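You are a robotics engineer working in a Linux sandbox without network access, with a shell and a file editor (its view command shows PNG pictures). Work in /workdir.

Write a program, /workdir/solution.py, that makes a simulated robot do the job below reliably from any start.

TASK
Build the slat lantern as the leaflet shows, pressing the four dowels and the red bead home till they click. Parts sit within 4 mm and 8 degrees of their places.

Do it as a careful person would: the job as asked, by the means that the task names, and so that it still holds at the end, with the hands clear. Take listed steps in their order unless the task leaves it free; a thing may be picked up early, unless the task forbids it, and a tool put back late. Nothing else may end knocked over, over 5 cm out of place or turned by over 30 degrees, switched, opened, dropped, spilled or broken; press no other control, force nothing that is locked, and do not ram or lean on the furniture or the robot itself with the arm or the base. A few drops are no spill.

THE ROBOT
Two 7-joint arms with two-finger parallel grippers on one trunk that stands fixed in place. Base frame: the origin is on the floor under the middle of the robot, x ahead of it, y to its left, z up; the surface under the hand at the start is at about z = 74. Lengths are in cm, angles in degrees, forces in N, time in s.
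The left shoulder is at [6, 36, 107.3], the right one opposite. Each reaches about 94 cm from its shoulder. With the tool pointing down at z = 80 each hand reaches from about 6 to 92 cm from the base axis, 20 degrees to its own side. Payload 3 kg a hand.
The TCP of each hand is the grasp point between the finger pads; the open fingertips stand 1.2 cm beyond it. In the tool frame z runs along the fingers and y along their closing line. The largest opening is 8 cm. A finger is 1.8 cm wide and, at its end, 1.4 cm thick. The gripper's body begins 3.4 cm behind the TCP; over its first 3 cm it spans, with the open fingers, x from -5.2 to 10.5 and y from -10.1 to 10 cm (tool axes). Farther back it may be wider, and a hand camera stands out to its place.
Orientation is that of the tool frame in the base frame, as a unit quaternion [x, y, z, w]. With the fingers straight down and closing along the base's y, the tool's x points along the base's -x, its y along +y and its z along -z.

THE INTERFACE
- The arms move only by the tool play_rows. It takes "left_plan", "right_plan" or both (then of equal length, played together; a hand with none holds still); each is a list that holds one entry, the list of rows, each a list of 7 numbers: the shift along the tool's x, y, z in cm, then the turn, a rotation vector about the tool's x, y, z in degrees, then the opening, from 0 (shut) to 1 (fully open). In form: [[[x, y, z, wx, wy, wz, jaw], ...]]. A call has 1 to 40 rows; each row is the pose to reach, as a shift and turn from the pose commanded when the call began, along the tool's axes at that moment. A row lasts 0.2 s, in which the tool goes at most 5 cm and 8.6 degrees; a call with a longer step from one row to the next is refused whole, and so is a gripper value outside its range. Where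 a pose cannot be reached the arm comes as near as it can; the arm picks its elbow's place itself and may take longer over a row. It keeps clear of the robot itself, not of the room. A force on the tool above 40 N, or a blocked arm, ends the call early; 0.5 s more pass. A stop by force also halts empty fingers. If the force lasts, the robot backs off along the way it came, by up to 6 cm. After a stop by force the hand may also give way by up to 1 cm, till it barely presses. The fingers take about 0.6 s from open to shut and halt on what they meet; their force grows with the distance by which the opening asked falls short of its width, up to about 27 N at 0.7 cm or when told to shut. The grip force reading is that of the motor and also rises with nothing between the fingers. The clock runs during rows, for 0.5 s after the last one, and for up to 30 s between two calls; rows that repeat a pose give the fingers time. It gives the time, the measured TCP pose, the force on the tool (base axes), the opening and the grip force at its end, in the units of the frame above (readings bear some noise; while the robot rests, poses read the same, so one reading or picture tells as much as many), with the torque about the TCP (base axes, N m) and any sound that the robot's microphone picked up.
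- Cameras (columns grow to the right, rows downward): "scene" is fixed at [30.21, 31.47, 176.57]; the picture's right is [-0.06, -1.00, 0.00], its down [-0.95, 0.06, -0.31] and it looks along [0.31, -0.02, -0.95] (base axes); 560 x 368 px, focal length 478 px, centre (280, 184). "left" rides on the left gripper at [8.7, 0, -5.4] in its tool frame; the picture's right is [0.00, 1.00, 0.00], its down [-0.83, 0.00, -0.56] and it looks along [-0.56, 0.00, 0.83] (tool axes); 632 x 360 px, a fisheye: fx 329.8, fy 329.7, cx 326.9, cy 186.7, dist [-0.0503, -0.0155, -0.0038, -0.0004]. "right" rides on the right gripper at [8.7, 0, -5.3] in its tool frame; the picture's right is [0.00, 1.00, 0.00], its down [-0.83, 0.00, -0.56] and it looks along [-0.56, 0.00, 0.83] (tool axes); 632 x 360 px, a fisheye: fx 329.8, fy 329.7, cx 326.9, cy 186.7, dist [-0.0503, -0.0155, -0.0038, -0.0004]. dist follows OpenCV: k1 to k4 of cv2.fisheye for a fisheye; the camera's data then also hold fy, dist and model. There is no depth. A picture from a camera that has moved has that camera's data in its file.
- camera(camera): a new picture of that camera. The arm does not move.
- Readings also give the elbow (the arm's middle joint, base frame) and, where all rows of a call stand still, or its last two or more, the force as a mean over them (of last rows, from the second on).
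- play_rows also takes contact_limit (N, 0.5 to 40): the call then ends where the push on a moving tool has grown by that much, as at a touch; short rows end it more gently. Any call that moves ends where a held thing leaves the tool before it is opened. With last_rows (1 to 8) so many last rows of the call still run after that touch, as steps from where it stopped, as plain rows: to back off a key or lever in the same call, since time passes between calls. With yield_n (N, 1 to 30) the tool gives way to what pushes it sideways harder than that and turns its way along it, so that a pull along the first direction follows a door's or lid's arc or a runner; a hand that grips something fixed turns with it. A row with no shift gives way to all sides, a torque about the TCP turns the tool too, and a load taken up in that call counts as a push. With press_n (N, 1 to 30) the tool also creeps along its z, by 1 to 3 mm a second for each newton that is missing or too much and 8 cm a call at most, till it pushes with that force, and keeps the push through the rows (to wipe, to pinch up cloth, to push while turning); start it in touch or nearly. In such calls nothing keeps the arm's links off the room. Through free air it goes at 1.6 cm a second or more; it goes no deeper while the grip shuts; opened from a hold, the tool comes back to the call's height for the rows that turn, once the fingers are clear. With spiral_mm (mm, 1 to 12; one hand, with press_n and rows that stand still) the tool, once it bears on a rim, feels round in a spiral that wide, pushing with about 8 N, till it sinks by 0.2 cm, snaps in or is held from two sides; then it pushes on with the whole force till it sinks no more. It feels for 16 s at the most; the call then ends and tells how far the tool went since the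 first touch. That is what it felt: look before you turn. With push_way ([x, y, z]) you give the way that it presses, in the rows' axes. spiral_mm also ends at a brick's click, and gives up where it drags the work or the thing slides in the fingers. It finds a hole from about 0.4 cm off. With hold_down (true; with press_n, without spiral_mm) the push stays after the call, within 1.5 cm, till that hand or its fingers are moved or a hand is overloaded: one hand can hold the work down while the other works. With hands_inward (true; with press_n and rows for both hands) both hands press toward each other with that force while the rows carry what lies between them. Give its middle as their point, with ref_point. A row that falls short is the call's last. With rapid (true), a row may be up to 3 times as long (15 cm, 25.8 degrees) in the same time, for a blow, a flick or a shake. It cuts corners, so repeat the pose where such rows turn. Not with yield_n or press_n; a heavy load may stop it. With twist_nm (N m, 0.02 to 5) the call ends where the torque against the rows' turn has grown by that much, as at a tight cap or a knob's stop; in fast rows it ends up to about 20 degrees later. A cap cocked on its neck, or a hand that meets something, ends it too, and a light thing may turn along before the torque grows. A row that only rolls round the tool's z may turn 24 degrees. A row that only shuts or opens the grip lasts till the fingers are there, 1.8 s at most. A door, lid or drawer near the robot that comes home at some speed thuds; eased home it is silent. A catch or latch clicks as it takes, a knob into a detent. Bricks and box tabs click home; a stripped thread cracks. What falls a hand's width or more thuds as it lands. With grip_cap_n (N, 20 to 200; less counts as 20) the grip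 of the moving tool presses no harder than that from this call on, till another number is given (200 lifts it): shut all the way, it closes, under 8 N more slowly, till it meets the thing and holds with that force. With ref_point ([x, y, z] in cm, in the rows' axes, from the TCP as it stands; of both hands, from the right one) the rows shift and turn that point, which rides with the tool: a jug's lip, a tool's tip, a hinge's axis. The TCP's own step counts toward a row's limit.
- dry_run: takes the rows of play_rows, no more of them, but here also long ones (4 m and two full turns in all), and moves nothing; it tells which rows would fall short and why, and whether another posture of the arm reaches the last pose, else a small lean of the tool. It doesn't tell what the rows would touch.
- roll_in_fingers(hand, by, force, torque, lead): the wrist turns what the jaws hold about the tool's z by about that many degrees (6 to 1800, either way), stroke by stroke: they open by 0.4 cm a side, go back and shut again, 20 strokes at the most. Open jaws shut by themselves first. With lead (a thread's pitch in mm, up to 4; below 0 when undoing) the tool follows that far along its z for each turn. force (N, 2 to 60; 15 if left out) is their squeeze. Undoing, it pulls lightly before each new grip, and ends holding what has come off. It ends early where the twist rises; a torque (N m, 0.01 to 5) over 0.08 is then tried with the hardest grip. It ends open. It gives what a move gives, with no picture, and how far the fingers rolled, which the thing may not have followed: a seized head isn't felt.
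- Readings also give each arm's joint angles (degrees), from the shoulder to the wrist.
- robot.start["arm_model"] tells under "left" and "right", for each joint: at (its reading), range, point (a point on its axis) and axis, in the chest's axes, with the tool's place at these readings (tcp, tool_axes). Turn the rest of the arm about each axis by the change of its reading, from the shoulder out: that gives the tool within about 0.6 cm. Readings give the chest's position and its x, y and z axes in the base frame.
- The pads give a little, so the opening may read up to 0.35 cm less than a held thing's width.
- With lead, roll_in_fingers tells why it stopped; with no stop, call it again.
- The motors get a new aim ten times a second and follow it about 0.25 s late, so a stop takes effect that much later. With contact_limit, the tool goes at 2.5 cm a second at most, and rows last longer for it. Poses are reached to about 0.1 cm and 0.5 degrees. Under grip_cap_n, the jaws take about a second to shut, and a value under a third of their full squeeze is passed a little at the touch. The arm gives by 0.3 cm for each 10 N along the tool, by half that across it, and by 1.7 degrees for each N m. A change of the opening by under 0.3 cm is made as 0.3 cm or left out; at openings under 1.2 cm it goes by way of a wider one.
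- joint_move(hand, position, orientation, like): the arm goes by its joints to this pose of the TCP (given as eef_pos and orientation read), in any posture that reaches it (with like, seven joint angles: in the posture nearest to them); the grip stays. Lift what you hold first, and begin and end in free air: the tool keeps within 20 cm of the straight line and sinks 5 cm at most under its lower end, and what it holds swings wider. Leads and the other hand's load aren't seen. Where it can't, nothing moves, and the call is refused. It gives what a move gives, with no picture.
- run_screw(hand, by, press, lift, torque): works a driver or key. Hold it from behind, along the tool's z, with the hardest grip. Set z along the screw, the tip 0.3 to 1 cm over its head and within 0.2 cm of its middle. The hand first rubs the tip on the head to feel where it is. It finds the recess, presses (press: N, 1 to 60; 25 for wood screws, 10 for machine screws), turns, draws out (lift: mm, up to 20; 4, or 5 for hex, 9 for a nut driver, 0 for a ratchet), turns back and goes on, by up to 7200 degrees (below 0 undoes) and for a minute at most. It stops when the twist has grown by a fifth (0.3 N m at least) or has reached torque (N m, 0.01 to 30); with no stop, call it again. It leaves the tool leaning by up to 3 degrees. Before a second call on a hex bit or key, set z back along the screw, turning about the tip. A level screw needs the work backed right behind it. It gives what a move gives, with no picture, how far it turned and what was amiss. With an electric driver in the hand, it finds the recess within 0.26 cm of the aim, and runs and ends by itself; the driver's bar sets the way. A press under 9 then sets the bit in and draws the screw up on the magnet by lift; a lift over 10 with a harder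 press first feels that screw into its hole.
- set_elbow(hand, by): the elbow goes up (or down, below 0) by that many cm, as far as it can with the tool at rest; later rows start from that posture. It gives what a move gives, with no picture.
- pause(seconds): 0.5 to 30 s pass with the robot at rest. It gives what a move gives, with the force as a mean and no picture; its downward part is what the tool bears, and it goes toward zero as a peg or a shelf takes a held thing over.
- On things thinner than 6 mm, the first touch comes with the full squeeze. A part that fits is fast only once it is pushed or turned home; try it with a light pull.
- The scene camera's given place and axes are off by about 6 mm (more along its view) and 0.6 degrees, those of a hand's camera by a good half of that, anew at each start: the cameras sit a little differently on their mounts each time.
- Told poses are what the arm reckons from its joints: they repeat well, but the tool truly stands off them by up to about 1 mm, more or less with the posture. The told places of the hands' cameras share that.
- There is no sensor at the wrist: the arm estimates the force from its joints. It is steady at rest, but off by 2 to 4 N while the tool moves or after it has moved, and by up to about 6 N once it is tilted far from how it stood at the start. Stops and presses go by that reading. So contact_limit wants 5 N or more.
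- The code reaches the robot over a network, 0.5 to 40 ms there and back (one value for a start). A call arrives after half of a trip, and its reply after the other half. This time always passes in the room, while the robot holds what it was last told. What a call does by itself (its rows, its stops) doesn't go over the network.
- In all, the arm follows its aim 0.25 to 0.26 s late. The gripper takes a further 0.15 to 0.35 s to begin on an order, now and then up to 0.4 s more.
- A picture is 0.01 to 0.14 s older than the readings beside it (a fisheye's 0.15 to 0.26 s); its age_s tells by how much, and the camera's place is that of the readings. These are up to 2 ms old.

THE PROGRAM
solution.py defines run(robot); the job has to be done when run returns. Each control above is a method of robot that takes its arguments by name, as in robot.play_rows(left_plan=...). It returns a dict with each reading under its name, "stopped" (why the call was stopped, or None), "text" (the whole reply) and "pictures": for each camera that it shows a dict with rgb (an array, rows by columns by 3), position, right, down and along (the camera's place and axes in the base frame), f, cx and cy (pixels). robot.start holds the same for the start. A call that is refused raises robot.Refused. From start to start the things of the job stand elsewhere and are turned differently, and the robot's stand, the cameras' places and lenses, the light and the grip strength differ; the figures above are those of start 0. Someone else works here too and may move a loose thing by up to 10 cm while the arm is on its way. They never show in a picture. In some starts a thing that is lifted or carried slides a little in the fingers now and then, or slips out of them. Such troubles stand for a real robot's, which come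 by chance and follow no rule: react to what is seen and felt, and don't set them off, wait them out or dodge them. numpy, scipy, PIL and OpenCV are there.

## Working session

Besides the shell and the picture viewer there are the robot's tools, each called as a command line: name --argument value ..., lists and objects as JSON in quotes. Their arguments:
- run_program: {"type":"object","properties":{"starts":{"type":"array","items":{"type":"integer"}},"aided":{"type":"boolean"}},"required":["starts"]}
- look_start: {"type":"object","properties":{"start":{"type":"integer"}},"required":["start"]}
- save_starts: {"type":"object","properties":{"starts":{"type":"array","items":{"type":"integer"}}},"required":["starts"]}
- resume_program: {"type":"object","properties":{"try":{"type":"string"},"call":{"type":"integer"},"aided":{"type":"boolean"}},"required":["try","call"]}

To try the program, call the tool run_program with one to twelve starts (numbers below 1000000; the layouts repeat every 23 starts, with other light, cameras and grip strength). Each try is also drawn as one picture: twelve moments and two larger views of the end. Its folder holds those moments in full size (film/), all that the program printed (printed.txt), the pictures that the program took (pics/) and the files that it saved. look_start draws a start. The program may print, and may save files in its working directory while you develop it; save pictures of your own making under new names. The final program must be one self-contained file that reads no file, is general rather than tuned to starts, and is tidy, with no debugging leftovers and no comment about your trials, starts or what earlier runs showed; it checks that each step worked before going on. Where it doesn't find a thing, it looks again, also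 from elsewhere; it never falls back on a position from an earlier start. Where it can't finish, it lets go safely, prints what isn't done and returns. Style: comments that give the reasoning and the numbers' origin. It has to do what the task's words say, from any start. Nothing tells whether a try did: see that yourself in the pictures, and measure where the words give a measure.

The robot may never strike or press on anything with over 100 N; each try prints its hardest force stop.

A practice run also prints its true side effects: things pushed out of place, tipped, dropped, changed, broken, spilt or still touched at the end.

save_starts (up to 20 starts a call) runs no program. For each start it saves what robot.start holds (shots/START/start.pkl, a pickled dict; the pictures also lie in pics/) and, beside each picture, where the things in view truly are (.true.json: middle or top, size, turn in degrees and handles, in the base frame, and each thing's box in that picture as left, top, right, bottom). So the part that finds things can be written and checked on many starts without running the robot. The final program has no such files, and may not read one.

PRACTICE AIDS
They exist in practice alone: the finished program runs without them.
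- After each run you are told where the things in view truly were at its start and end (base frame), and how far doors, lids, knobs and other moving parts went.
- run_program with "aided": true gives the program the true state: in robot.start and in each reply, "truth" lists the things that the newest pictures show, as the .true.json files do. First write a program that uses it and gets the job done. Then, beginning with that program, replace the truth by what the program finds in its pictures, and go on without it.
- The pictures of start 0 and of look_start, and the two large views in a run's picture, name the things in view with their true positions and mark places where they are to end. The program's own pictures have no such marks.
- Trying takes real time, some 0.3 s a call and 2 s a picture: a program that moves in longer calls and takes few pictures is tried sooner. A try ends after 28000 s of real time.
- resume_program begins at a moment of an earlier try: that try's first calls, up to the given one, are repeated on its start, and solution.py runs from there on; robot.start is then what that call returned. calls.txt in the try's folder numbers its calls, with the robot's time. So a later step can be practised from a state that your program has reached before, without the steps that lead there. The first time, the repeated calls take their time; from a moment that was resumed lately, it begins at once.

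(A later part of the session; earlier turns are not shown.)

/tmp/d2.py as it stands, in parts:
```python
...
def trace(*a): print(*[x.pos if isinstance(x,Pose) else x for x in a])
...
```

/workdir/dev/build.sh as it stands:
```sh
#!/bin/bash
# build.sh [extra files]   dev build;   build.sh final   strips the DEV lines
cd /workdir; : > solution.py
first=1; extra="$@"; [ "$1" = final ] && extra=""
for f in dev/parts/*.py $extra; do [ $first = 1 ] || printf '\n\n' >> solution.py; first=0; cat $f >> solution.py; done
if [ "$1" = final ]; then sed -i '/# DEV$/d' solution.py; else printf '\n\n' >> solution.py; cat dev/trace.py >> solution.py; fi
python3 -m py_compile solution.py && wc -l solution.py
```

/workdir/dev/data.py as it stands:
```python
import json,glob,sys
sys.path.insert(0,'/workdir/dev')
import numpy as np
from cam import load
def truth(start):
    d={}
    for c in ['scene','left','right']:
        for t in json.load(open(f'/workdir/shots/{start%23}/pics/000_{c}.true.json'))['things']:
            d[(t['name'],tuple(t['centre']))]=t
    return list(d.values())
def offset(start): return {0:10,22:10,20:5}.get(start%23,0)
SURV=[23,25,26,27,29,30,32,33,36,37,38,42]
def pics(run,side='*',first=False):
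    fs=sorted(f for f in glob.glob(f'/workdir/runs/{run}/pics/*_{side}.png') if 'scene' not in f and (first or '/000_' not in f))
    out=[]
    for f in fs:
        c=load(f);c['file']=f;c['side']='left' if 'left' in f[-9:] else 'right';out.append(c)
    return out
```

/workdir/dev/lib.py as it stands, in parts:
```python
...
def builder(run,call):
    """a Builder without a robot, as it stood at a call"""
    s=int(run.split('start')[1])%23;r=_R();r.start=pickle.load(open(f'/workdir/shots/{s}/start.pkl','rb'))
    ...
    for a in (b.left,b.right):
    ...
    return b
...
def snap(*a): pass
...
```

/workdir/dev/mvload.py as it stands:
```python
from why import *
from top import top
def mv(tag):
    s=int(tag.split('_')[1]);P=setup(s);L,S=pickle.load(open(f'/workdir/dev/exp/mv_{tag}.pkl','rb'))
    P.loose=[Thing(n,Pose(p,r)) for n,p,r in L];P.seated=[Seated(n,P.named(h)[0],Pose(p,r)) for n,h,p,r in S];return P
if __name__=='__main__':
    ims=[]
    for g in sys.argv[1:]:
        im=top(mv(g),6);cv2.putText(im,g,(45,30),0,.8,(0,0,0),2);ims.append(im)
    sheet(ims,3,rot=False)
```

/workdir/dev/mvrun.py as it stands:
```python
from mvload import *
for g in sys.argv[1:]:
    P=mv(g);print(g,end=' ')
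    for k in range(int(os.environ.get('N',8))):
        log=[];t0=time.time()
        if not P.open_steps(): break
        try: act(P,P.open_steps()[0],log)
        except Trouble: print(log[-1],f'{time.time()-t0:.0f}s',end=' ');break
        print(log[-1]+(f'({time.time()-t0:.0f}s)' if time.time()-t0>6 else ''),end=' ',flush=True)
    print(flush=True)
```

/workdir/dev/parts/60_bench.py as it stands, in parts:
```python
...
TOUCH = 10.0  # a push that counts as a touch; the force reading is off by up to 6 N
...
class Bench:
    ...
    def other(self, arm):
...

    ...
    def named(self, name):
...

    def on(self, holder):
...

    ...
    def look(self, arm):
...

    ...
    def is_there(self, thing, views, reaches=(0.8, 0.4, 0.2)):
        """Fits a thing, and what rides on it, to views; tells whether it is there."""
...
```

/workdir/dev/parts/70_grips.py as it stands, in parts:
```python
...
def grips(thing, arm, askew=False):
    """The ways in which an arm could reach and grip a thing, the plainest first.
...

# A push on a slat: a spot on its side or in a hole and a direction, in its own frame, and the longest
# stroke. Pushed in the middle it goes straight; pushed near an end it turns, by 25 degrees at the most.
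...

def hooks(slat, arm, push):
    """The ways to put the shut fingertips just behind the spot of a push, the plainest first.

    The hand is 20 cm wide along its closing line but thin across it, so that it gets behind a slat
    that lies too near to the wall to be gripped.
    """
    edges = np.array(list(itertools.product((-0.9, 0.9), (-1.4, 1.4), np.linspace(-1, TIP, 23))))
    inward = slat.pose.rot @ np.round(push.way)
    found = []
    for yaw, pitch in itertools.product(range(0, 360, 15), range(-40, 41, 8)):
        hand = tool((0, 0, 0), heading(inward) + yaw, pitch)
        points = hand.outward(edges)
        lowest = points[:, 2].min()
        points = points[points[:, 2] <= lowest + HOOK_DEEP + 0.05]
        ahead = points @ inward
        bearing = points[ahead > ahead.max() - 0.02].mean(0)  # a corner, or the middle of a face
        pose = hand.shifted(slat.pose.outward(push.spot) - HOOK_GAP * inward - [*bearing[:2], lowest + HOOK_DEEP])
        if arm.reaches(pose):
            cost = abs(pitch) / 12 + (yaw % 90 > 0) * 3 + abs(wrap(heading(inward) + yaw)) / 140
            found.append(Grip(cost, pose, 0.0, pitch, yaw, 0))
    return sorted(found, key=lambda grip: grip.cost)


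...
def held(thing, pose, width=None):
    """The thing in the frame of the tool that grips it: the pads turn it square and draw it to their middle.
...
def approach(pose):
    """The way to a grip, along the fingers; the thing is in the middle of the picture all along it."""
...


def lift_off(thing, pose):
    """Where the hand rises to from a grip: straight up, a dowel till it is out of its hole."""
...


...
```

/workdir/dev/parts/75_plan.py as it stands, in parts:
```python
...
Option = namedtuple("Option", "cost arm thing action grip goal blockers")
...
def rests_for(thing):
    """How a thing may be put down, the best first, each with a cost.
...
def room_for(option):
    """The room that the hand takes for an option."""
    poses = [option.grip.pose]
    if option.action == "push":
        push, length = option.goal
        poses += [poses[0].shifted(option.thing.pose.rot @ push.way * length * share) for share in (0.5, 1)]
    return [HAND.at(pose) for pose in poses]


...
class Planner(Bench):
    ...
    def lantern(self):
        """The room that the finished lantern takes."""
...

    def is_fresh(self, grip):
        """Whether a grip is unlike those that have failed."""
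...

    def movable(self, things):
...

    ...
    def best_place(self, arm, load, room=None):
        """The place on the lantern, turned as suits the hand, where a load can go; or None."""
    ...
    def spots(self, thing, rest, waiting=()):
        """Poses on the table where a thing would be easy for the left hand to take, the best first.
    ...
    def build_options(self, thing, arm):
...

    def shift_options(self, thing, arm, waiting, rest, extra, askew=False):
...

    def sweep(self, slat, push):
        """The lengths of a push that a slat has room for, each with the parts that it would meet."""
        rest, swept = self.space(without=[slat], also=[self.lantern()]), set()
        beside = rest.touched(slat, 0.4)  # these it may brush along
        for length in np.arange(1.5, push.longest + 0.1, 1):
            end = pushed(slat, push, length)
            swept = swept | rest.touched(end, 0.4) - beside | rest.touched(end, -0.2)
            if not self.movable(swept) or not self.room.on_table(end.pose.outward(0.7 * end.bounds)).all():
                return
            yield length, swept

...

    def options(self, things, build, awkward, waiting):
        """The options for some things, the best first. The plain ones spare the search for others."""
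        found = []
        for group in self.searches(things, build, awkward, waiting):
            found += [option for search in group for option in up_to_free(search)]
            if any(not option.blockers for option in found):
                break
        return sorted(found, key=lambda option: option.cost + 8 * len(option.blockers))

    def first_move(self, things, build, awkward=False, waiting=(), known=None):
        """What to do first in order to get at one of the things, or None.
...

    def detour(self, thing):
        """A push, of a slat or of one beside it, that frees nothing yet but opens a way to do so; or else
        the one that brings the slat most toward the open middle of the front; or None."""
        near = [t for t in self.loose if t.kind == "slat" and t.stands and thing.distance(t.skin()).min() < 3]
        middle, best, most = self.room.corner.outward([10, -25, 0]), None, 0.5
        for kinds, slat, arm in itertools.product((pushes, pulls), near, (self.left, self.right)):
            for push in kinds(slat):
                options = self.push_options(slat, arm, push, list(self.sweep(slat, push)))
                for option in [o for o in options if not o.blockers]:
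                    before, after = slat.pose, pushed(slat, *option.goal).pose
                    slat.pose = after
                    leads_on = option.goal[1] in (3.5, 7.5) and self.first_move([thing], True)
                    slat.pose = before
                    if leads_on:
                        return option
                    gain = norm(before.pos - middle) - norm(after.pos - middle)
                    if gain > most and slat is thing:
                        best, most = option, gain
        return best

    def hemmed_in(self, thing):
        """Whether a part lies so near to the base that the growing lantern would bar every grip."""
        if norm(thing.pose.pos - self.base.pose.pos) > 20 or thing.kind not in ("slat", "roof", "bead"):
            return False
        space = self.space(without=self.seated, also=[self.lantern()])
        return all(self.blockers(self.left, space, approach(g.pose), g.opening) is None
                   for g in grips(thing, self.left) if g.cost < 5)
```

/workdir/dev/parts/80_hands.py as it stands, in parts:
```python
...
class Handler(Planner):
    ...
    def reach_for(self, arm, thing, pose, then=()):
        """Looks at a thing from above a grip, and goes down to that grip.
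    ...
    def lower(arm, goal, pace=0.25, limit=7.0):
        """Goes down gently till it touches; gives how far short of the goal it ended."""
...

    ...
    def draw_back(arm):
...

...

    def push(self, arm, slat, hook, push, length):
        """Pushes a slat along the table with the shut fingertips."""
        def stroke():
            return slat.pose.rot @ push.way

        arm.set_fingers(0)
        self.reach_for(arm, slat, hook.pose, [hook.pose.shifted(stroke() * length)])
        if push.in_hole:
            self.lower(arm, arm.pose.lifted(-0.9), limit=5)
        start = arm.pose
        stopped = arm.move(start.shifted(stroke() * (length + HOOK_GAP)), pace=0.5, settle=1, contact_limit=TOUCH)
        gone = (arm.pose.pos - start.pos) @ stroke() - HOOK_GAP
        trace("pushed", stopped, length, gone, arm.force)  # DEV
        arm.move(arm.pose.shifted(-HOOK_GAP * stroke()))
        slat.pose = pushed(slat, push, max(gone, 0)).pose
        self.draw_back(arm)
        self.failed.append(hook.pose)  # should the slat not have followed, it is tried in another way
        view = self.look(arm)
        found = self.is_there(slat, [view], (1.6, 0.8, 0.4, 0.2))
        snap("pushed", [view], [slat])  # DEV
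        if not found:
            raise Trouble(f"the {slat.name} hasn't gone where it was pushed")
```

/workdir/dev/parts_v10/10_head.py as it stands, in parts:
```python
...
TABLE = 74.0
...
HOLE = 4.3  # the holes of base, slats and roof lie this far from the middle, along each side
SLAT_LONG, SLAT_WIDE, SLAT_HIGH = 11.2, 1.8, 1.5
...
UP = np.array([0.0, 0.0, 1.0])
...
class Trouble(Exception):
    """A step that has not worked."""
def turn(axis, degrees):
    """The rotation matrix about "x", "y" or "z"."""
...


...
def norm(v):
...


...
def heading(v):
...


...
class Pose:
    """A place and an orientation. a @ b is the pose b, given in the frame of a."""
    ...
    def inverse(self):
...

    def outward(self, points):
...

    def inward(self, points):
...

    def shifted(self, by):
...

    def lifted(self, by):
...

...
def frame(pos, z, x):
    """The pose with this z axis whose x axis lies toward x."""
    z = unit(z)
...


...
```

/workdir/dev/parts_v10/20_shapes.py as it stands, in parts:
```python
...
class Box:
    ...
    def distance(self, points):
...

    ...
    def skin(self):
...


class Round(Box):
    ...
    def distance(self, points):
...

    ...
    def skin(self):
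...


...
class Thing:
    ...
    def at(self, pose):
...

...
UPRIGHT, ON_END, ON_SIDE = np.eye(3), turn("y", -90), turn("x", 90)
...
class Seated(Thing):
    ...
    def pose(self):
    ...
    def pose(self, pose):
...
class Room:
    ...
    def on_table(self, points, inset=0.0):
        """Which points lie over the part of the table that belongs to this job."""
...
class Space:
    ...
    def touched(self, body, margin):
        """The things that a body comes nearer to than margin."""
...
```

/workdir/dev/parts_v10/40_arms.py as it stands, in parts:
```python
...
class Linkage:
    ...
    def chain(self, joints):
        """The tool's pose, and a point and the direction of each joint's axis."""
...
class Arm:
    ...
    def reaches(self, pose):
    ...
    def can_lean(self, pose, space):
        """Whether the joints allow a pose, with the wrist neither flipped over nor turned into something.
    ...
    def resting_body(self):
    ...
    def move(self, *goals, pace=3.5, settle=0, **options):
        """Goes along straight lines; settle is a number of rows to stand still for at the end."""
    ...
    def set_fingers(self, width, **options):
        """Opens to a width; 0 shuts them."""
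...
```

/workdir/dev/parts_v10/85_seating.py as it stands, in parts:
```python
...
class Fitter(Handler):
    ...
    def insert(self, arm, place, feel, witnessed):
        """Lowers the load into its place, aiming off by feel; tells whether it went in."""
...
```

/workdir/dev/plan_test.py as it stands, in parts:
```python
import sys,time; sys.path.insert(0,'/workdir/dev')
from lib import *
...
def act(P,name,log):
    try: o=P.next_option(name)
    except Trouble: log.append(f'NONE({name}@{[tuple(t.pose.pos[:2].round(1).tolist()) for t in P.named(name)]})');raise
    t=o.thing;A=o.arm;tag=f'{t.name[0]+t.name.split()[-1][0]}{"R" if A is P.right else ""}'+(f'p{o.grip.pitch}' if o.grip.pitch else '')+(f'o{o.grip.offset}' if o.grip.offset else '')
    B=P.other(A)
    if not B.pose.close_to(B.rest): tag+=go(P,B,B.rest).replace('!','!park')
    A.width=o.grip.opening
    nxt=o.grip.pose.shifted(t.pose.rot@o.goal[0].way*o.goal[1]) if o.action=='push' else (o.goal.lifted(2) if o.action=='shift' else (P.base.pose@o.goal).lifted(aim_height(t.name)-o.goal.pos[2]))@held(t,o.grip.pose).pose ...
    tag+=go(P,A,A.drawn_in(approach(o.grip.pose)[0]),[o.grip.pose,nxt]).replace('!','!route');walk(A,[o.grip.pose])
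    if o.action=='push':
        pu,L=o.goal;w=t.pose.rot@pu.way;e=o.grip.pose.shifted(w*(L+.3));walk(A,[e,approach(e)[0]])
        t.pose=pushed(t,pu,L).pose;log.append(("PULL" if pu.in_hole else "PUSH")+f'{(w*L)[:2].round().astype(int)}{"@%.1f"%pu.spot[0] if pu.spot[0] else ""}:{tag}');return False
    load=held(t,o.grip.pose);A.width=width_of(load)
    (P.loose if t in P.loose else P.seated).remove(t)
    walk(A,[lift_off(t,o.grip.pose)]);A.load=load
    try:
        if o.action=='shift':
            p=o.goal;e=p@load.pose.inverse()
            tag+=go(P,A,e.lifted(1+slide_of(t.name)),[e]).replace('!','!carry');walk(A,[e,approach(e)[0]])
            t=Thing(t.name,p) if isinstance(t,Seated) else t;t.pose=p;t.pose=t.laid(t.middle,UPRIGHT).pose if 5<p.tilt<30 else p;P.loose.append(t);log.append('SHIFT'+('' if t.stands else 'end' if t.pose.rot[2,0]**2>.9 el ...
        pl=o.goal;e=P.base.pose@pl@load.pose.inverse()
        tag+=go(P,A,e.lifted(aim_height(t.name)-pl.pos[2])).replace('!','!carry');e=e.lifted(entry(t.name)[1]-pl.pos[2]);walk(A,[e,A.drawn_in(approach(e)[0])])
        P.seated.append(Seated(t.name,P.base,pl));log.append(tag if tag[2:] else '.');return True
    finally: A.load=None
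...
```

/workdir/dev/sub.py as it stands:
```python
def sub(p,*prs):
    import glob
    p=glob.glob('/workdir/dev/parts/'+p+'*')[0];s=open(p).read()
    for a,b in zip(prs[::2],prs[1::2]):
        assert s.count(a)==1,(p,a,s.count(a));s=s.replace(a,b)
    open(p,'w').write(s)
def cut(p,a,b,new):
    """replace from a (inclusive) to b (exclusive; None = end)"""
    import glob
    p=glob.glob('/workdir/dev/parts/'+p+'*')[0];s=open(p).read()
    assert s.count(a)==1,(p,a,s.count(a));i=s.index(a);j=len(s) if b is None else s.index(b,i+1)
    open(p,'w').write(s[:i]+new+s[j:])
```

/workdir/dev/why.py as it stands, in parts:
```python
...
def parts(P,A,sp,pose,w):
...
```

View /workdir/v/a.png

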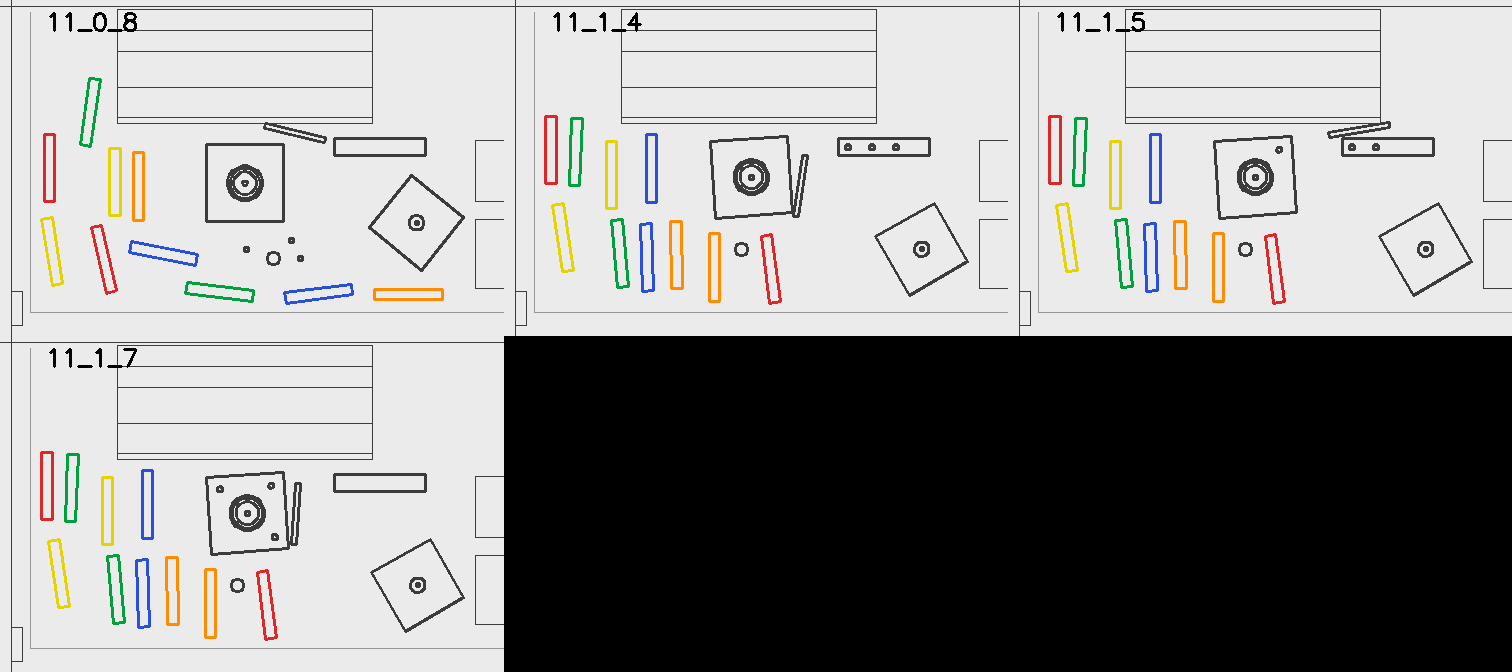

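```bash
cd /workdir/dev; cat > /tmp/e4.py <<'EOF'
import sys; sys.path.insert(0,'/workdir/dev')
from sub import *
cut('70','# A push on a slat: a spot','def hooks(','''# A push on a lying slat or dowel: a spot on its side or in a hole and a direction, in its flat frame, and
# the longest stroke. Pushed in the middle it goes straight; near an end it turns, by 25 degrees at the most.
Push = namedtuple("Push", "spot way longest in_hole", defaults=[False])
HOOK_DEEP, HOOK_GAP = 0.7, 0.3  # how far under the top the fingertips go, and how far behind the side


def flat(thing):
    """The frame of a lying slat or dowel: on the table under its middle, with x along it."""
    return frame([*thing.middle[:2], TABLE], UP, thing.pose.rot[:, np.argmax(thing.high)])


def extent(thing):
    """Half of its length, half of its width, and its height, as it lies."""
    return flat(thing).inward(thing.pose.outward(thing.bounds)).max(0)


def can_push(thing):
    return thing.kind in ("slat", "dowel") and thing.rests and thing.middle[2] < TABLE + 1


def pushes(thing):
    half_long, half_wide, top = extent(thing)
    kinds = ((0, 0, 12), (0, -25, 12), (0, 25, 12), (-4.5, 0, 3.5), (4.5, 0, 3.5))
    across = [Push(np.array([x, -side * half_wide, top]), side * turn("z", swerve)[:, 1], longest)
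              for x, swerve, longest in kinds for side in (1, -1)]
    return across + [Push(np.array([-side * half_long, 0, top]), np.array([side, 0, 0]), 12) for side in (1, -1)]


def pulls(thing):
    """Pushes by a hole, for a slat that has no room for a finger beside it."""
    ways = (((1, 0, 0), 12), ((0, 1, 0), 3.5), ((0, -1, 0), 3.5)) if thing.stands else ()
    return [Push(np.array([side * HOLE, 0, SLAT_HIGH]), side * np.array(way), longest, True)
            for way, longest in ways for side in (1, -1)]


def pushed(thing, push, length):
    """The thing after a stroke. With even friction it turns about a point 2.8 beyond its middle."""
    x, stroke = push.spot[0], Pose(push.way * length)
    if x != 0 and push.way[1] != 0:
        pivot = np.array([-2.8 * np.sign(x), 0, 0])
        angle = np.degrees(np.arctan(push.way[1] * length / (x - pivot[0])))
        stroke = Pose(pivot, turn("z", angle)) @ Pose(-pivot)
    return thing.at(flat(thing) @ stroke @ flat(thing).inverse() @ thing.pose)


''')
sub('70','def hooks(slat, arm, push):','def hooks(thing, arm, push):',
'''    inward = slat.pose.rot @ np.round(push.way)
''','''    inward, deep = flat(thing).rot @ np.round(push.way), min(HOOK_DEEP, push.spot[2] - 0.22)
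''',
'''        points = points[points[:, 2] <= lowest + HOOK_DEEP + 0.05]
''','''        points = points[points[:, 2] <= lowest + deep + 0.05]
''',
'''        pose = hand.shifted(slat.pose.outward(push.spot) - HOOK_GAP * inward - [*bearing[:2], lowest + HOOK_DEEP])
''','''        pose = hand.shifted(flat(thing).outward(push.spot) - HOOK_GAP * inward - [*bearing[:2], lowest + deep])
''')
sub('75','option.thing.pose.rot @ push.way','flat(option.thing).rot @ push.way')
cut('75','    def sweep(self, slat, push):','    def options(self, things','''    def sweep(self, thing, push):
        """The lengths of a push that a thing has room for, each with the parts that it would meet."""
        rest, swept = self.space(without=[thing], also=[self.lantern()]), set()
        beside = rest.touched(thing, 0.4)  # these it may brush along
        for length in np.arange(1.5, push.longest + 0.1, 1):
            end = pushed(thing, push, length)
            swept = swept | rest.touched(end, 0.4) - beside | rest.touched(end, -0.2)
            core = end.pose.outward(end.centre + 0.7 * (end.bounds - end.centre))
            if not self.movable(swept) or not self.room.on_table(core).all():
                return
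            yield length, swept

    def freeing(self, thing, arm, push):
        """The lengths of a push that take a thing to where it can be gripped, each with the parts in the way."""
        rest, tried, least = self.space(without=[thing], also=[self.lantern()]), [], 2 * extent(thing)[1] + 0.6
        for length, swept in self.sweep(thing, push):
            end = pushed(thing, push, length)
            # It may not go quite as reckoned, so a grip has to be free a little earlier, too.
            earlier = pushed(thing, push, length - 0.6).pose @ end.pose.inverse()
            for grip in [g for g in grips(end, arm) if g.cost < 7 and g.opening > least][:80]:
                poses = [grip.pose, earlier @ grip.pose, approach(grip.pose)[0]]
                blockers = self.blockers(arm, rest, poses, grip.opening)
                if blockers is not None and not any(b <= swept | blockers for b in tried):
                    tried.append(swept | blockers)
                    yield length, swept | blockers
            if any(b <= swept for b in tried):
                return

    def push_options(self, thing, arm, push, strokes):
        """The options for a push, by strokes that are given with the parts in their way."""
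        space, rest = (self.space(without=ones, also=self.other(arm).resting_body()) for ones in ([], [thing]))
        way = flat(thing).rot @ push.way
        if push.in_hole and not self.room.on_table(thing.pose.outward(push.spot), 0.5):
            return
        checked = ((hook, self.blockers(arm, space, approach(hook.pose)[::-1], 0))
                   for hook in (claws if push.in_hole else hooks)(thing, arm, push) if self.is_fresh(hook))
        starts = list(itertools.islice((c for c in checked if c[1] is not None and thing not in c[1]), 20))
        for length, in_front in strokes if starts else ():
            for hook, above in starts:
                poses = [hook.pose.shifted(way * d) for d in np.arange(length + HOOK_GAP, 0, -1.5)]
                along = self.blockers(arm, rest, poses + approach(poses[0])[:-1], 0)
                if along is not None and all(arm.reaches(p) for p in poses):
                    yield Option(5 + hook.cost + length / 4, arm, thing, "push", hook, (push, length),
                                 in_front | above | along)
                    if above | along <= in_front:
                        break

    def searches(self, things, build, awkward, waiting):
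        """Groups of searches for options, from the plain ones to the awkward ones, if these are wanted."""
        def by_strokes(kinds):
            return [itertools.chain(*(self.push_options(t, arm, push, self.freeing(t, arm, push)) for push in kinds(t)))
                    for t in loose if can_push(t) for arm in arms]

        arms, loose = (self.left, self.right), [t for t in things if self.movable([t])]
        yield [self.build_options(t, self.left) for t in things if build]
        yield [self.build_options(t, self.right) for t in things if t.kind == "dowel" and build]
        for rank, arm in itertools.product(range(3), arms):
            yield [self.shift_options(t, arm, waiting, *rest) for t in loose for rest in rests_for(t)[rank:rank + 1]]
        yield by_strokes(pushes)
        if awkward:
            yield by_strokes(pulls)
            for arm in arms:
                yield [self.shift_options(t, arm, waiting, *rest, askew=True) for t in loose if can_push(t)
                       for rest in rests_for(t)[::2]]

''')
cut('75','    def detour(self, thing):','    def hemmed_in','''    def detour(self, thing):
        """A push, of a thing or of one beside it, that frees nothing yet but opens a way to do so; or else
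        the one that brings the thing most toward the open middle of the front; or None."""
        near = [t for t in self.loose if can_push(t) and thing.distance(t.skin()).min() < 3]
        middle, best, most = self.room.corner.outward([10, -25, 0]), None, 0.5
        for kinds, part, arm in itertools.product((pushes, pulls), near, (self.left, self.right)):
            for push in kinds(part):
                options = self.push_options(part, arm, push, list(self.sweep(part, push)))
                for option in [o for o in options if not o.blockers]:
                    before, after = copy.copy(part), pushed(part, *option.goal)
                    part.pose = after.pose
                    leads_on = option.goal[1] in (3.5, 7.5) and self.first_move([thing], True)
                    part.pose = before.pose
                    if leads_on:
                        return option
                    gain = norm(before.middle - middle) - norm(after.middle - middle)
                    if gain > most and part is thing:
                        best, most = option, gain
        return best

''')
cut('80','    def push(self, arm, slat',None,'''    def push(self, arm, thing, hook, push, length):
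        """Pushes a slat or a dowel along the table with the shut fingertips."""
        def stroke():
            return flat(thing).rot @ push.way

        arm.set_fingers(0)
        self.reach_for(arm, thing, hook.pose, [hook.pose.shifted(stroke() * length)])
        if push.in_hole:
            self.lower(arm, arm.pose.lifted(-0.9), limit=5)
        start = arm.pose
        stopped = arm.move(start.shifted(stroke() * (length + HOOK_GAP)), pace=0.5, settle=1, contact_limit=TOUCH)
        gone = (arm.pose.pos - start.pos) @ stroke() - HOOK_GAP
        trace("pushed", stopped, length, gone, arm.force)  # DEV
        arm.move(arm.pose.shifted(-HOOK_GAP * stroke()))
        thing.pose = pushed(thing, push, max(gone, 0)).pose
        self.draw_back(arm)
        self.failed.append(hook.pose)  # should it not have followed, it is tried in another way
        view = self.look(arm)
        found = self.is_there(thing, [view], (1.6, 0.8, 0.4, 0.2))
        snap("pushed", [view], [thing])  # DEV
        if not found:
            raise Trouble(f"the {thing.name} hasn't gone where it was pushed")
''')
EOF
python3 /tmp/e4.py; sed -i 's/t\.pose\.rot@o\.goal\[0\]\.way/flat(t).rot@o.goal[0].way/; s/w=t\.pose\.rot@pu\.way/w=flat(t).rot@pu.way/' plan_test.py; grep -n "flat" parts/*.py | grep -v "flat(" ; ./build.sh; (OMP_NUM_THREADS=1 N=4 timeout 500 python3 mvrun.py 9_18_0 9_18_2 11_0_8 > /tmp/d1.txt 2>&1 & OMP_NUM_THREADS=1 N=4 timeout 500 python3 mvrun.py 11_1_4 11_1_7 11_1_5 > /tmp/d2.txt 2>&1; wait); cat /tmp/d1.txt /tmp/d2.txt
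```

```text
parts/20_shapes.py:279:        for i in np.flatnonzero(near):
parts/30_vision.py:23:    flat = np.asarray(pixels, np.float32).reshape(-1, 2)
parts/30_vision.py:24:    padded = np.vstack([flat, np.zeros((-len(flat) % 512, 2), np.float32)]).reshape(-1, 512, 2)
parts/30_vision.py:26:    return values[:len(flat)].reshape(*np.shape(pixels)[:-1], *image.shape[2:])
parts/30_vision.py:113:    flat = rays @ np.array([across, cross(ahead, across)]).T / np.maximum(rays @ ahead, 0.02)[:, None]
parts/30_vision.py:114:    ring = solid.corners[cv2.convexHull((flat * 1000).astype(np.float32), returnPoints=False)[:, 0]]
parts/50_finding.py:201:    kept = np.flatnonzero(coloured.sum(0) >= 2)
parts/60_bench.py:364:        """Finds a base that has been shifted, by the uppermost flat part on it."""
parts/70_grips.py:77:# A push on a lying slat or dowel: a spot on its side or in a hole and a direction, in its flat frame, and
parts/70_grips.py:149:    that both of the flat edges that rise from the corner trail behind it.
parts/70_grips.py:171:        flat = abs(y[1]) > abs(z[1]) if width is None else width > (SLAT_WIDE + SLAT_HIGH) / 2 - 0.06
parts/70_grips.py:172:        face = y if flat else z
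parts/75_plan.py:18:    fallen on its side is first stood on end, and then laid flat by its other faces. With a thing
2793 solution.py
9_18_0 SHIFT:bs[62 32](12s) PUSH[-3 -6]:ddp16o180 SHIFTend:dd[65  2] SHIFTend:dd~[62 -2] 
9_18_2 NONE(dowel@[(69.5, 8.9)]) 47s 
11_0_8 .(17s) .(19s) .(19s) NONE(dowel@[(83.1, 22.6)]) 30s 
11_1_4 ddp28(15s) ddp20^7(16s) ddp12(15s) NONE(dowel@[(68.0, 8.2)]) 53s 
11_1_7 NONE(dowel@[(69.2, 7.9)]) 46s 
11_1_5 ddp12^9(8s) ddp20(7s) NONE(dowel@[(83.2, -6.8)]) 12s 
```

```bash
cd /workdir/dev; sed -i 's/\bflat(/lying_frame(/g' parts/70_grips.py parts/75_plan.py parts/80_hands.py plan_test.py; sed -i 's/in its flat frame, and/in its lying frame, and/' parts/70_grips.py; ./build.sh; cat > mvwhy.py <<'EOF'
from mvload import *
from collections import Counter
P=mv(sys.argv[1]);t=[x for x in P.loose if x.name=='dowel'][0] if len(sys.argv)<3 else min(P.named(sys.argv[2]),key=lambda t:norm(t.pose.pos[:2]-np.array(eval(sys.argv[3]))));sp=P.space();F=lying_frame(t)
for A in (P.left,P.right):
 for push in pulls(t)+pushes(t):
    sw=list(P.sweep(t,push))
    if not sw: continue
    H=(claws if push.in_hole else hooks)(t,A,push);ok=[h for h in H if P.blockers(A,sp,approach(h.pose),0) is not None]
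    fr=list(P.freeing(t,A,push))
    c=Counter(x.split(':')[0] for h in H for x in parts(P,A,sp,h.pose,0))
    print(A.side,'hole' if push.in_hole else 'side',F.outward(push.spot)[:2].round(1),(F.rot@push.way)[:2].round(1),'hooks',len(H),len(ok),'sweep',len(sw) and sw[-1][0],'freeing',[(float(l),[b.name for b in B]) for l,B in fr][:3],'opts',[[b.name for b in o.blockers] for o in P.push_options(t,A,push,fr)][:3],'any',[o.goal[1] for o in P.push_options(t,A,push,sw)][-1:], '' if ok else c.most_common(3))
EOF
python3 mvwhy.py 11_1_4 > /tmp/d1.txt & python3 mvwhy.py 9_18_2 > /tmp/d2.txt; wait; cat /tmp/d1.txt; echo; cat /tmp/d2.txt
```

```text
2793 solution.py
left side [73.1  7.8] [-0.1 -1. ] hooks 181 0 sweep 11.5 freeing [(9.5, [])] opts [] any [] [('fing/base', 181), ('body/shade', 132), ('body/tea light', 75)]
left side [73.1  7.8] [-0.6 -0.8] hooks 181 0 sweep 11.5 freeing [(9.5, [])] opts [] any [] [('fing/base', 181), ('body/shade', 132), ('body/tea light', 75)]
left side [73.1  7.8] [ 0.3 -1. ] hooks 181 0 sweep 4.5 freeing [] opts [] any [] [('fing/base', 181), ('body/shade', 132), ('body/tea light', 75)]
left side [68.6  8.5] [-0.1 -1. ] hooks 203 0 sweep 3.5 freeing [] opts [] any [] [('fing/base', 203), ('body/shade', 111), ('fing/dowel', 48)]
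left side [77.4  6.4] [0.1 1. ] hooks 119 8 sweep 2.5 freeing [] opts [] any [np.float64(1.5)] 
left side [77.5  7.2] [-0.1 -1. ] hooks 142 0 sweep 3.5 freeing [] opts [] any [] [('fing/base', 139), ('body/shade', 117), ('body/leaflet', 67)]
left side [68.   8.2] [ 1.  -0.1] hooks 211 50 sweep 4.5 freeing [] opts [] any [np.float64(1.5)] 
left side [78.1  6.7] [-1.   0.1] hooks 90 0 sweep 11.5 freeing [(7.5, [])] opts [] any [] [('body/dowel', 74), ('body/shade', 64), ('body/leaflet', 45)]
right side [73.1  7.8] [-0.1 -1. ] hooks 62 0 sweep 11.5 freeing [(9.5, [])] opts [] any [] [('fing/base', 62), ('body/shade', 32), ('body/tea light', 18)]
right side [73.1  7.8] [-0.6 -0.8] hooks 62 0 sweep 11.5 freeing [(9.5, [])] opts [] any [] [('fing/base', 62), ('body/shade', 32), ('body/tea light', 18)]
right side [73.1  7.8] [ 0.3 -1. ] hooks 62 0 sweep 4.5 freeing [] opts [] any [] [('fing/base', 62), ('body/shade', 32), ('body/tea light', 18)]
right side [68.6  8.5] [-0.1 -1. ] hooks 123 0 sweep 3.5 freeing [] opts [] any [] [('fing/base', 123), ('body/shade', 49), ('cam/table', 22)]
right side [77.4  6.4] [0.1 1. ] hooks 55 3 sweep 2.5 freeing [] opts [] any [] 
right side [77.5  7.2] [-0.1 -1. ] hooks 30 0 sweep 3.5 freeing [] opts [] any [] [('fing/base', 30), ('body/dowel', 26), ('body/shade', 23)]
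right side [68.   8.2] [ 1.  -0.1] hooks 162 42 sweep 4.5 freeing [] opts [] any [np.float64(1.5)] 
right side [78.1  6.7] [-1.   0.1] hooks 27 0 sweep 11.5 freeing [(7.5, [])] opts [] any [] [('body/dowel', 44), ('body/shade', 22), ('body/tea light', 16)]

left side [74.2  6.9] [-0.5 -0.9] hooks 168 0 sweep 11.5 freeing [(7.5, [])] opts [] any [] [('body/dowel', 203), ('link/dowel', 169), ('fing/base', 159)]
left side [74.2  6.9] [-0.8 -0.6] hooks 168 0 sweep 11.5 freeing [(10.5, ['blue slat'])] opts [] any [] [('body/dowel', 203), ('link/dowel', 169), ('fing/base', 159)]
left side [74.2  6.9] [-0. -1.] hooks 168 0 sweep 1.5 freeing [] opts [] any [] [('body/dowel', 203), ('link/dowel', 169), ('fing/base', 159)]
left side [70.2  9. ] [-0.5 -0.9] hooks 201 0 sweep 3.5 freeing [] opts [] any [] [('body/dowel', 257), ('fing/dowel', 236), ('fing/base', 201)]
left side [77.8  4.1] [0.5 0.9] hooks 117 0 sweep 3.5 freeing [] opts [] any [] [('body/dowel', 83), ('fing/rack', 52), ('body/leaflet', 51)]
left side [69.5  8.9] [ 0.9 -0.5] hooks 204 0 sweep 4.5 freeing [] opts [] any [] [('fing/base', 204), ('body/dowel', 180), ('fing/dowel', 154)]
right side [74.2  6.9] [-0.5 -0.9] hooks 52 0 sweep 11.5 freeing [(7.5, [])] opts [] any [] [('fing/base', 49), ('body/dowel', 43), ('link/dowel', 34)]
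right side [74.2  6.9] [-0.8 -0.6] hooks 52 0 sweep 11.5 freeing [(10.5, ['blue slat'])] opts [] any [] [('fing/base', 49), ('body/dowel', 43), ('link/dowel', 34)]
right side [74.2  6.9] [-0. -1.] hooks 52 0 sweep 1.5 freeing [] opts [] any [] [('fing/base', 49), ('body/dowel', 43), ('link/dowel', 34)]
right side [70.2  9. ] [-0.5 -0.9] hooks 81 0 sweep 3.5 freeing [] opts [] any [] [('fing/base', 81), ('fing/dowel', 78), ('body/dowel', 78)]
right side [77.8  4.1] [0.5 0.9] hooks 71 0 sweep 3.5 freeing [] opts [] any [] [('body/dowel', 48), ('fing/rack', 42), ('body/shade', 36)]
right side [69.5  8.9] [ 0.9 -0.5] hooks 143 0 sweep 4.5 freeing [] opts [] any [] [('fing/base', 143), ('body/dowel', 106), ('fing/dowel', 93)]
```

```bash
cd /workdir/dev; cat > /tmp/e5.py <<'EOF'
import sys; sys.path.insert(0,'/workdir/dev')
from sub import *
sub('70','''    kinds = ((0, 0, 12), (0, -25, 12), (0, 25, 12), (-4.5, 0, 3.5), (4.5, 0, 3.5))
''','''    kinds = {"slat": [(0, 0, 12), (0, -25, 12), (0, 25, 12), (-4.5, 0, 3.5), (4.5, 0, 3.5)],
             "dowel": [(x, 0, 12) for x in (0, -2.4, 2.4, -4.8, 4.8)]}[thing.kind]
''',
'''    """The thing after a stroke. With even friction it turns about a point 2.8 beyond its middle."""
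''','''    """The thing after a stroke. With even friction a slat turns about a point 2.8 beyond its middle."""
''',
'''    if x != 0 and push.way[1] != 0:
''','''    if thing.kind == "slat" and x != 0 and push.way[1] != 0:
''',
'''# the longest stroke. Pushed in the middle it goes straight; near an end it turns, by 25 degrees at the most.
''','''# the longest stroke. A dowel rolls straight on; a slat that is pushed near an end turns, by up to 25 degrees.
''')
EOF
python3 /tmp/e5.py; ./build.sh; python3 mvwhy.py 11_1_7 > /tmp/d1.txt & python3 mvwhy.py 9_18_2 > /tmp/d2.txt; wait; grep -v "hooks [0-9]* 0 " /tmp/d1.txt; grep -e "-1\.  *0\.1" -e "-1\.  *0\. " /tmp/d1.txt; echo; grep -v "hooks [0-9]* 0 " /tmp/d2.txt; grep "78.6" /tmp/d2.txt; ls ../runs/033_start156/state*; grep "=====\|TROUBLE" ../runs/033_start156/trace.txt | cut -c1-120 | sed -n 5,12p
```

```text
2794 solution.py
left side [79.4  7.2] [-1.   0.1] hooks 73 0 sweep 11.5 freeing [(8.5, [])] opts [] any [] [('body/dowel', 107), ('link/dowel', 58), ('body/shade', 57)]
right side [79.4  7.2] [-1.   0.1] hooks 13 0 sweep 11.5 freeing [(8.5, [])] opts [] any [] [('body/dowel', 20), ('body/shade', 12), ('body/tea light', 10)]

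left side [76.3  5.8] [-0.5 -0.9] hooks 145 1 sweep 11.5 freeing [(7.5, [])] opts [[]] any [np.float64(9.5)] 
../runs/033_start156/state0025.pkl
../runs/033_start156/state0040.pkl
../runs/033_start156/state0055.pkl
../runs/033_start156/state0072.pkl
../runs/033_start156/state0097.pkl
../runs/033_start156/state0125.pkl
../runs/033_start156/state0159.pkl
../runs/033_start156/state0185.pkl
../runs/033_start156/state0195.pkl
../runs/033_start156/state0205.pkl
../runs/033_start156/state0214.pkl
../runs/033_start156/state0231.pkl
../runs/033_start156/state0250.pkl
../runs/033_start156/state0277.pkl
../runs/033_start156/state0288.pkl
../runs/033_start156/state0311.pkl
../runs/033_start156/state0333.pkl
../runs/033_start156/state0356.pkl
../runs/033_start156/state0378.pkl
../runs/033_start156/state0401.pkl
[97] ===== dowel : build dowel left [79.5  -8.56 74.4 ] 28 0 2.30 (4.30,-4.30,0.95 r[  -0.   -0. -105.])
[125] ===== dowel : build dowel left [79.55 -4.51 74.4 ] 20 0 2.30 (-4.30,4.30,0.95 r[  -0.   -0. -105.])
[133] TROUBLE the left hand was stopped on its way (stopped in row 10 (left hand): the held thing left the tool; the com
[159] ===== dowel : build dowel left [79.58 -0.54 74.4 ] 12 0 2.30 (-4.30,4.30,0.95 r[  -0.   -0. -105.])
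[185] ===== dowel : push blue slat left [66.92  2.54 74.  ] 0 270 0.00 (Push(spot=array([ 0. , -0.9,  1.5]), way=array([
[195] ===== dowel : push blue slat left [66.96  4.03 74.  ] -24 75 0.00 (Push(spot=array([-4.3,  0. ,  1.5]), way=array(
[205] ===== dowel : push blue slat left [66.88  5.54 74.  ] -24 75 0.00 (Push(spot=array([-4.3,  0. ,  1.5]), way=array(
[214] TROUBLE there is no way to get at the dowel
```

```bash
cd /workdir; cat dev/resume.sh; dev/resume.sh 033_start156 185
```

```text
#!/bin/bash
# resume.sh RUN CALL [extra files]: builds a solution that restores the state saved at that call
cd /workdir; r=$1; c=$2; shift 2
dev/build.sh "$@" && printf '\nRESUME = "/workdir/runs/%s/state%04d.pkl"\n' $r $c >> solution.py; ls runs/$r/state$(printf %04d $c).pkl
2794 solution.py
runs/033_start156/state0185.pkl
```

resume_program --try "033_start156" --call 185

```text
start 156: the program ran to its end; ended at 923 s after 219 calls; force stops 0; side effects: none; picture: runs/037_start156/film.png
truly, at the start (base frame, cm): lantern base middle [74.5, 15.5, 75.5], turned -90.0 degrees; battery tea light middle [67.5, 3.9, 75.7], turned -137.0 degrees; cut bottle shade middle [60.6, 14.4, 77.3], turned -12.0 degrees; red slat middle [61.6, 43.4, 74.7], turned -2.0 degrees; red slat middle [79.9, 50.1, 74.7], turned 1.0 degrees; orange slat middle [61.5, 27.5, 74.7], turned 0.0 degrees; orange slat middle [76.0, 32.5, 74.7], turned 0.0 degrees; yellow slat middle [62.6, 48.6, 74.7], turned 2.0 degrees; yellow slat middle [76.0, 37.5, 74.7], turned 0.0 degrees; green slat middle [60.9, 37.8, 74.7], turned 170.0 degrees; green slat middle [76.2, 43.6, 74.7], turned 30.0 degrees; blue slat middle [60.7, 20.8, 74.7], turned 180.0 degrees; blue slat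 middle [75.3, 26.9, 74.7], turned 6.0 degrees; lantern roof middle [64.3, -12.4, 75.8], turned -23.0 degrees; dowel middle [79.5, -0.5, 79.5], turned -180.0 degrees; dowel middle [79.5, -4.5, 79.5], turned -180.0 degrees
truly, at the end (base frame, cm): lantern base middle [74.4, 15.6, 75.5], turned -90.0 degrees; cut bottle shade middle [74.4, 15.5, 79.7], turned -6.0 degrees; red slat middle [61.6, 43.4, 74.7], turned -2.0 degrees; red slat middle [79.9, 50.1, 74.7], turned 1.0 degrees; orange slat middle [61.5, 27.5, 74.7], turned 0.0 degrees; orange slat middle [76.0, 32.5, 74.7], turned 0.0 degrees; yellow slat middle [62.6, 48.6, 74.7], turned 2.0 degrees; yellow slat middle [76.0, 37.5, 74.7], turned 0.0 degrees; green slat middle [60.9, 37.8, 74.7], turned 170.0 degrees; green slat middle [76.2, 43.6, 74.7], turned 30.0 degrees; blue slat middle [60.7, 20.8, 74.7], turned 180.0 degrees; blue slat middle [60.9, 32.4, 74.7], turned 0.0 degrees; lantern roof middle [64.3, -12.4, 75.8], turned -23.0 degrees; dowel middle [70.2, 11.2, 80.1], turned -171.0 degrees; dowel middle [75.0, -6.7, 74.4], turned -1.0 degrees; dowel middle [78.7, 19.8, 80.1], turned -150.0 degrees
there is no way to get at the dowel
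there is no way to get at the dowel
there is no way to get at the dowel
there is no way to get at the dowel
there is no way to get at the dowel
there is no way to get at the dowel
there is no way to get at the dowel
there is no way to get at the dowel
there is no way to get at the dowel
Not done: dowel, red slat, orange slat, yellow slat, green slat, blue slat, roof, bead
```

```bash
cd /workdir; cut -c1-190 runs/037_start156/trace.txt | grep -v "travel\|refit" | head -30; ls runs/037_start156 | head -30
```

```text
[185] ===== dowel : shift blue slat left [66.92  2.54 74.  ] 0 0 3.30 (61.00,32.30,74.00 r[0. 0. 0.])
[191] down None [-0.02  0.03  0.05] [-1.8  0.1  0.2] [27.4 51.4  1.5 89.  -2.4 39.6 29.8]
[192] gripped blue slat 1.75 [-1.9  0.2  0.2] (-0.02,0.00,1.55 r[   0.  -179.8    0. ])
[193] lifted None 1.75 [-0.6  0.3  0.9]
[194] load blue slat 0.97 (0.04,-0.04,0.01 r[-0.2 -0.1  0.1])
[196] load blue slat 0.97 (0.04,-0.02,0.02 r[ 0.  -0.2  0. ])
[198] lower stopped in row 7 (left hand): the force on the tool changed by as much as was asked; the commanded pose now lies on the row's line, as far along as the tool got [0.06 0.01 0.41] 
[201] ===== dowel : push dowel left [77.91  2.92 74.4 ] 16 180 0.00 (Push(spot=array([ 0. , -0.4,  0.8]), way=array([-0.,  1.,  0.]), longest=12, in_hole=False), np.float64(6.5))
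[206] down None [-0.01 -0.01 -0.03] [-2.  -0.8  1.1] [ 34.5  60.5 -11.5  73.6  -8.2  46.6  95.8]
[207] pushed None 6.50 6.49 [-0.5  0.1 -0.5]
[210] ===== dowel : shift dowel left [74.79 -2.82 74.4 ] 0 0 2.30 (74.50,-11.80,74.40 r[-61.5 -80.2 -80.2])
[215] down None [-0.02 -0.04 -0.06] [-1.   0.  -0.3] [ 21.7  60.2  10.6  73.3 -12.5  47.6   7.3]
[216] gripped dowel 0.67 [-1.  -0.1  0.2] (-5.09,0.00,0.92 r[ 0. 90. -0.])
[217] lifted None 0.67 [-0.6 -0.6  1.1]
[219] load dowel 1.00 (-0.16,0.06,0.01 r[-0.  1.  0.])
[221] lower stopped in row 14 (left hand): the force on the tool changed by as much as was asked; the commanded pose now lies on the row's line, as far along as the tool got [ 0.01 -0.05  0.
[224] TROUBLE there is no way to get at the dowel
[246] TROUBLE there is no way to get at the dowel
[268] posture [20.4 27.   7.  96.4 -4.  56.9 58.6] [ 0.49  0.12 -0.51 -0.19 -0.06  0.26  0.08] [ 25.9  -27.49 131.8 ]
[269] TROUBLE there is no way to get at the dowel
[291] TROUBLE there is no way to get at the dowel
[304] posture [ 26.6  22.    8.2 101.2  -4.   56.8  21.7] [-0.27 -0.06  0.33  0.2  -0.34 -0.09  0.31] [ 22.8   26.3  133.61]
[314] TROUBLE there is no way to get at the dowel
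[336] TROUBLE there is no way to get at the dowel
[349] posture [ 30.6  21.8   3.6 100.9  -1.4  57.1  20. ] [ 1.8  -0.1  -1.93 -0.    0.74  0.02 -0.4 ] [ 22.39  25.73 133.6 ]
[359] TROUBLE there is no way to get at the dowel
[381] TROUBLE there is no way to get at the dowel
[394] posture [ 28.1  21.8   6.5 101.3  -3.2  56.8  20.9] [ 0.05 -0.03 -0.08  0.08 -0.28 -0.03  0.23] [ 22.6   26.08 133.59]
[404] TROUBLE there is no way to get at the dowel
calls.txt
film
film.png
pics
printed.txt
replies.txt
s0190_over_blue_slat.jpg
s0196_put_blue_slat.jpg
s0205_over_dowel.jpg
s0210_pushed.jpg
s0214_over_dowel.jpg
s0219_put_dowel.jpg
solution.py
state0185.pkl
state0201.pkl
state0210.pkl
state0224.pkl
state0246.pkl
state0269.pkl
state0291.pkl
state0314.pkl
state0336.pkl
state0359.pkl
state0381.pkl
state0404.pkl
trace.txt
```

```bash
cd /workdir/dev; cat > t_dw.py <<'EOF'
from why import *
import lib
from collections import Counter
P=lib.builder('037_start156',int(sys.argv[1]))
t=[x for x in P.loose if x.name=='dowel'][0];print(t.pose.pos,t.middle,t.pose.rot[:,2],t.rests,[d.pose.pos for d in P.on(P.base)],len(P.failed))
pickle.dump(([(x.name,x.pose.pos,x.pose.rot) for x in P.loose],[(x.name,x.holder.name,x.place.pos,x.place.rot) for x in P.seated]),open(f'exp/mv_9_18_{sys.argv[1]}.pkl','wb'))
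for A in (P.left,P.right):
  sp=P.space(also=P.other(A).resting_body());G=lib.grips(t,A);c=Counter();seen=set()
  for g in G:
    if (g.pitch,g.offset,round(g.pose.yaw)) in seen: continue
    seen.add((g.pitch,g.offset,round(g.pose.yaw)))
    b=P.blockers(A,sp,lib.approach(g.pose)[::-1]+[lib.lift_off(t,g.pose)],g.opening)
    if b is None:
        c[g.pitch,round(heading(g.pose.rot[:,1])),tuple(x.split(':')[0] for x in parts(P,A,sp,g.pose,g.opening))[:1]]+=1;continue
    c[g.pitch,round(heading(g.pose.rot[:,1])),tuple(x.name for x in b),'place' if abs(g.pitch)>35 and P.best_place(A,lib.held(t,g.pose)) else '-', A.can_lean(g.pose,sp)]+=1
  print(A.side,len(G),[(k,v) for k,v in sorted(c.items(),key=str) if abs(k[0]) in(0,44)])
print([(p.pos.round(1),round(heading(p.rot[:,2]))) for p in itertools.islice(P.spots(t,ON_SIDE),12)])
EOF
python3 t_dw.py 210; python3 t_dw.py 224;  python3 mvload.py 9_18_210 9_18_224
```

```text
[74.786 -2.819 74.4  ] [70.306 -0.381 74.4  ] [-0.878  0.478 -0.   ] True [array([74.5  , 15.505, 76.4  ]), array([74.5  , 15.505, 76.4  ]), array([78.818, 11.259, 74.95 ]), array([78.904, 19.813, 74.95 ]), array([70.102, 11.226, 74.951])] 0
left 570 [((-44, -119, ('body/dowel',)), 11), ((0, -119, ('body/dowel',)), 3), ((0, -119, (), '-', True), 8), ((0, 61, ('body/dowel',)), 3), ((0, 61, (), '-', True), 8), ((44, 61, ('body/dowel',)), 11)]
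right 666 [((-44, -119, ('body/dowel',)), 11), ((0, -119, ('body/dowel',)), 3), ((0, -119, (), '-', True), 8), ((0, 61, ('body/dowel',)), 3), ((0, 61, (), '-', True), 8), ((44, 61, ('body/dowel',)), 11)]
[(array([74.5, -1.6, 74.4]), -90), (array([ 74.5, -11.8,  74.4]), 90), (array([74.5, -3.1, 74.4]), -90), (array([ 74.5, -13.3,  74.4]), 90), (array([74.5, -4.6, 74.4]), -90), (array([ 74.5, -14.8,  74.4]), 90), (array([74.5, -6.1, 74.4]), -90), (array([ 74.5, -16.3,  74.4]), 90), (array([74.5, -7.6, 74.4]), -90), (array([ 74.5, -17.8,  74.4]), 90), (array([74.5, -9.1, 74.4]), -90), (array([ 74.5, -19.3,  74.4]), 90)]
[ 75.202 -11.938  73.833] [75.21  -6.841 73.994] [0.002 0.999 0.032] False [array([74.5  , 15.505, 76.4  ]), array([74.5  , 15.505, 76.4  ]), array([78.818, 11.259, 74.95 ]), array([78.904, 19.813, 74.95 ]), array([70.102, 11.226, 74.951])] 0
left 189 [((-44, 180, ('fing/table',)), 11), ((44, 0, ('fing/table',)), 11)]
right 456 [((-44, 0, ('fing/table',)), 11), ((0, 180, ('fing/table',)), 11), ((44, 180, ('fing/table',)), 11)]
[(array([74.5, -9.1, 74.4]), -90), (array([ 74.5, -19.3,  74.4]), 90), (array([ 74.5, -10.6,  74.4]), -90), (array([ 74.5, -20.8,  74.4]), 90), (array([54.4,  2.3, 74.4]), 0), (array([64.6,  2.3, 74.4]), 180), (array([52.9,  2.3, 74.4]), 0), (array([63.1,  2.3, 74.4]), 180), (array([55.9,  2.3, 74.4]), 0), (array([66.1,  2.3, 74.4]), 180), (array([62.5,  7.4, 74.4]), -90), (array([62.5, -2.8, 74.4]), 90)]
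```

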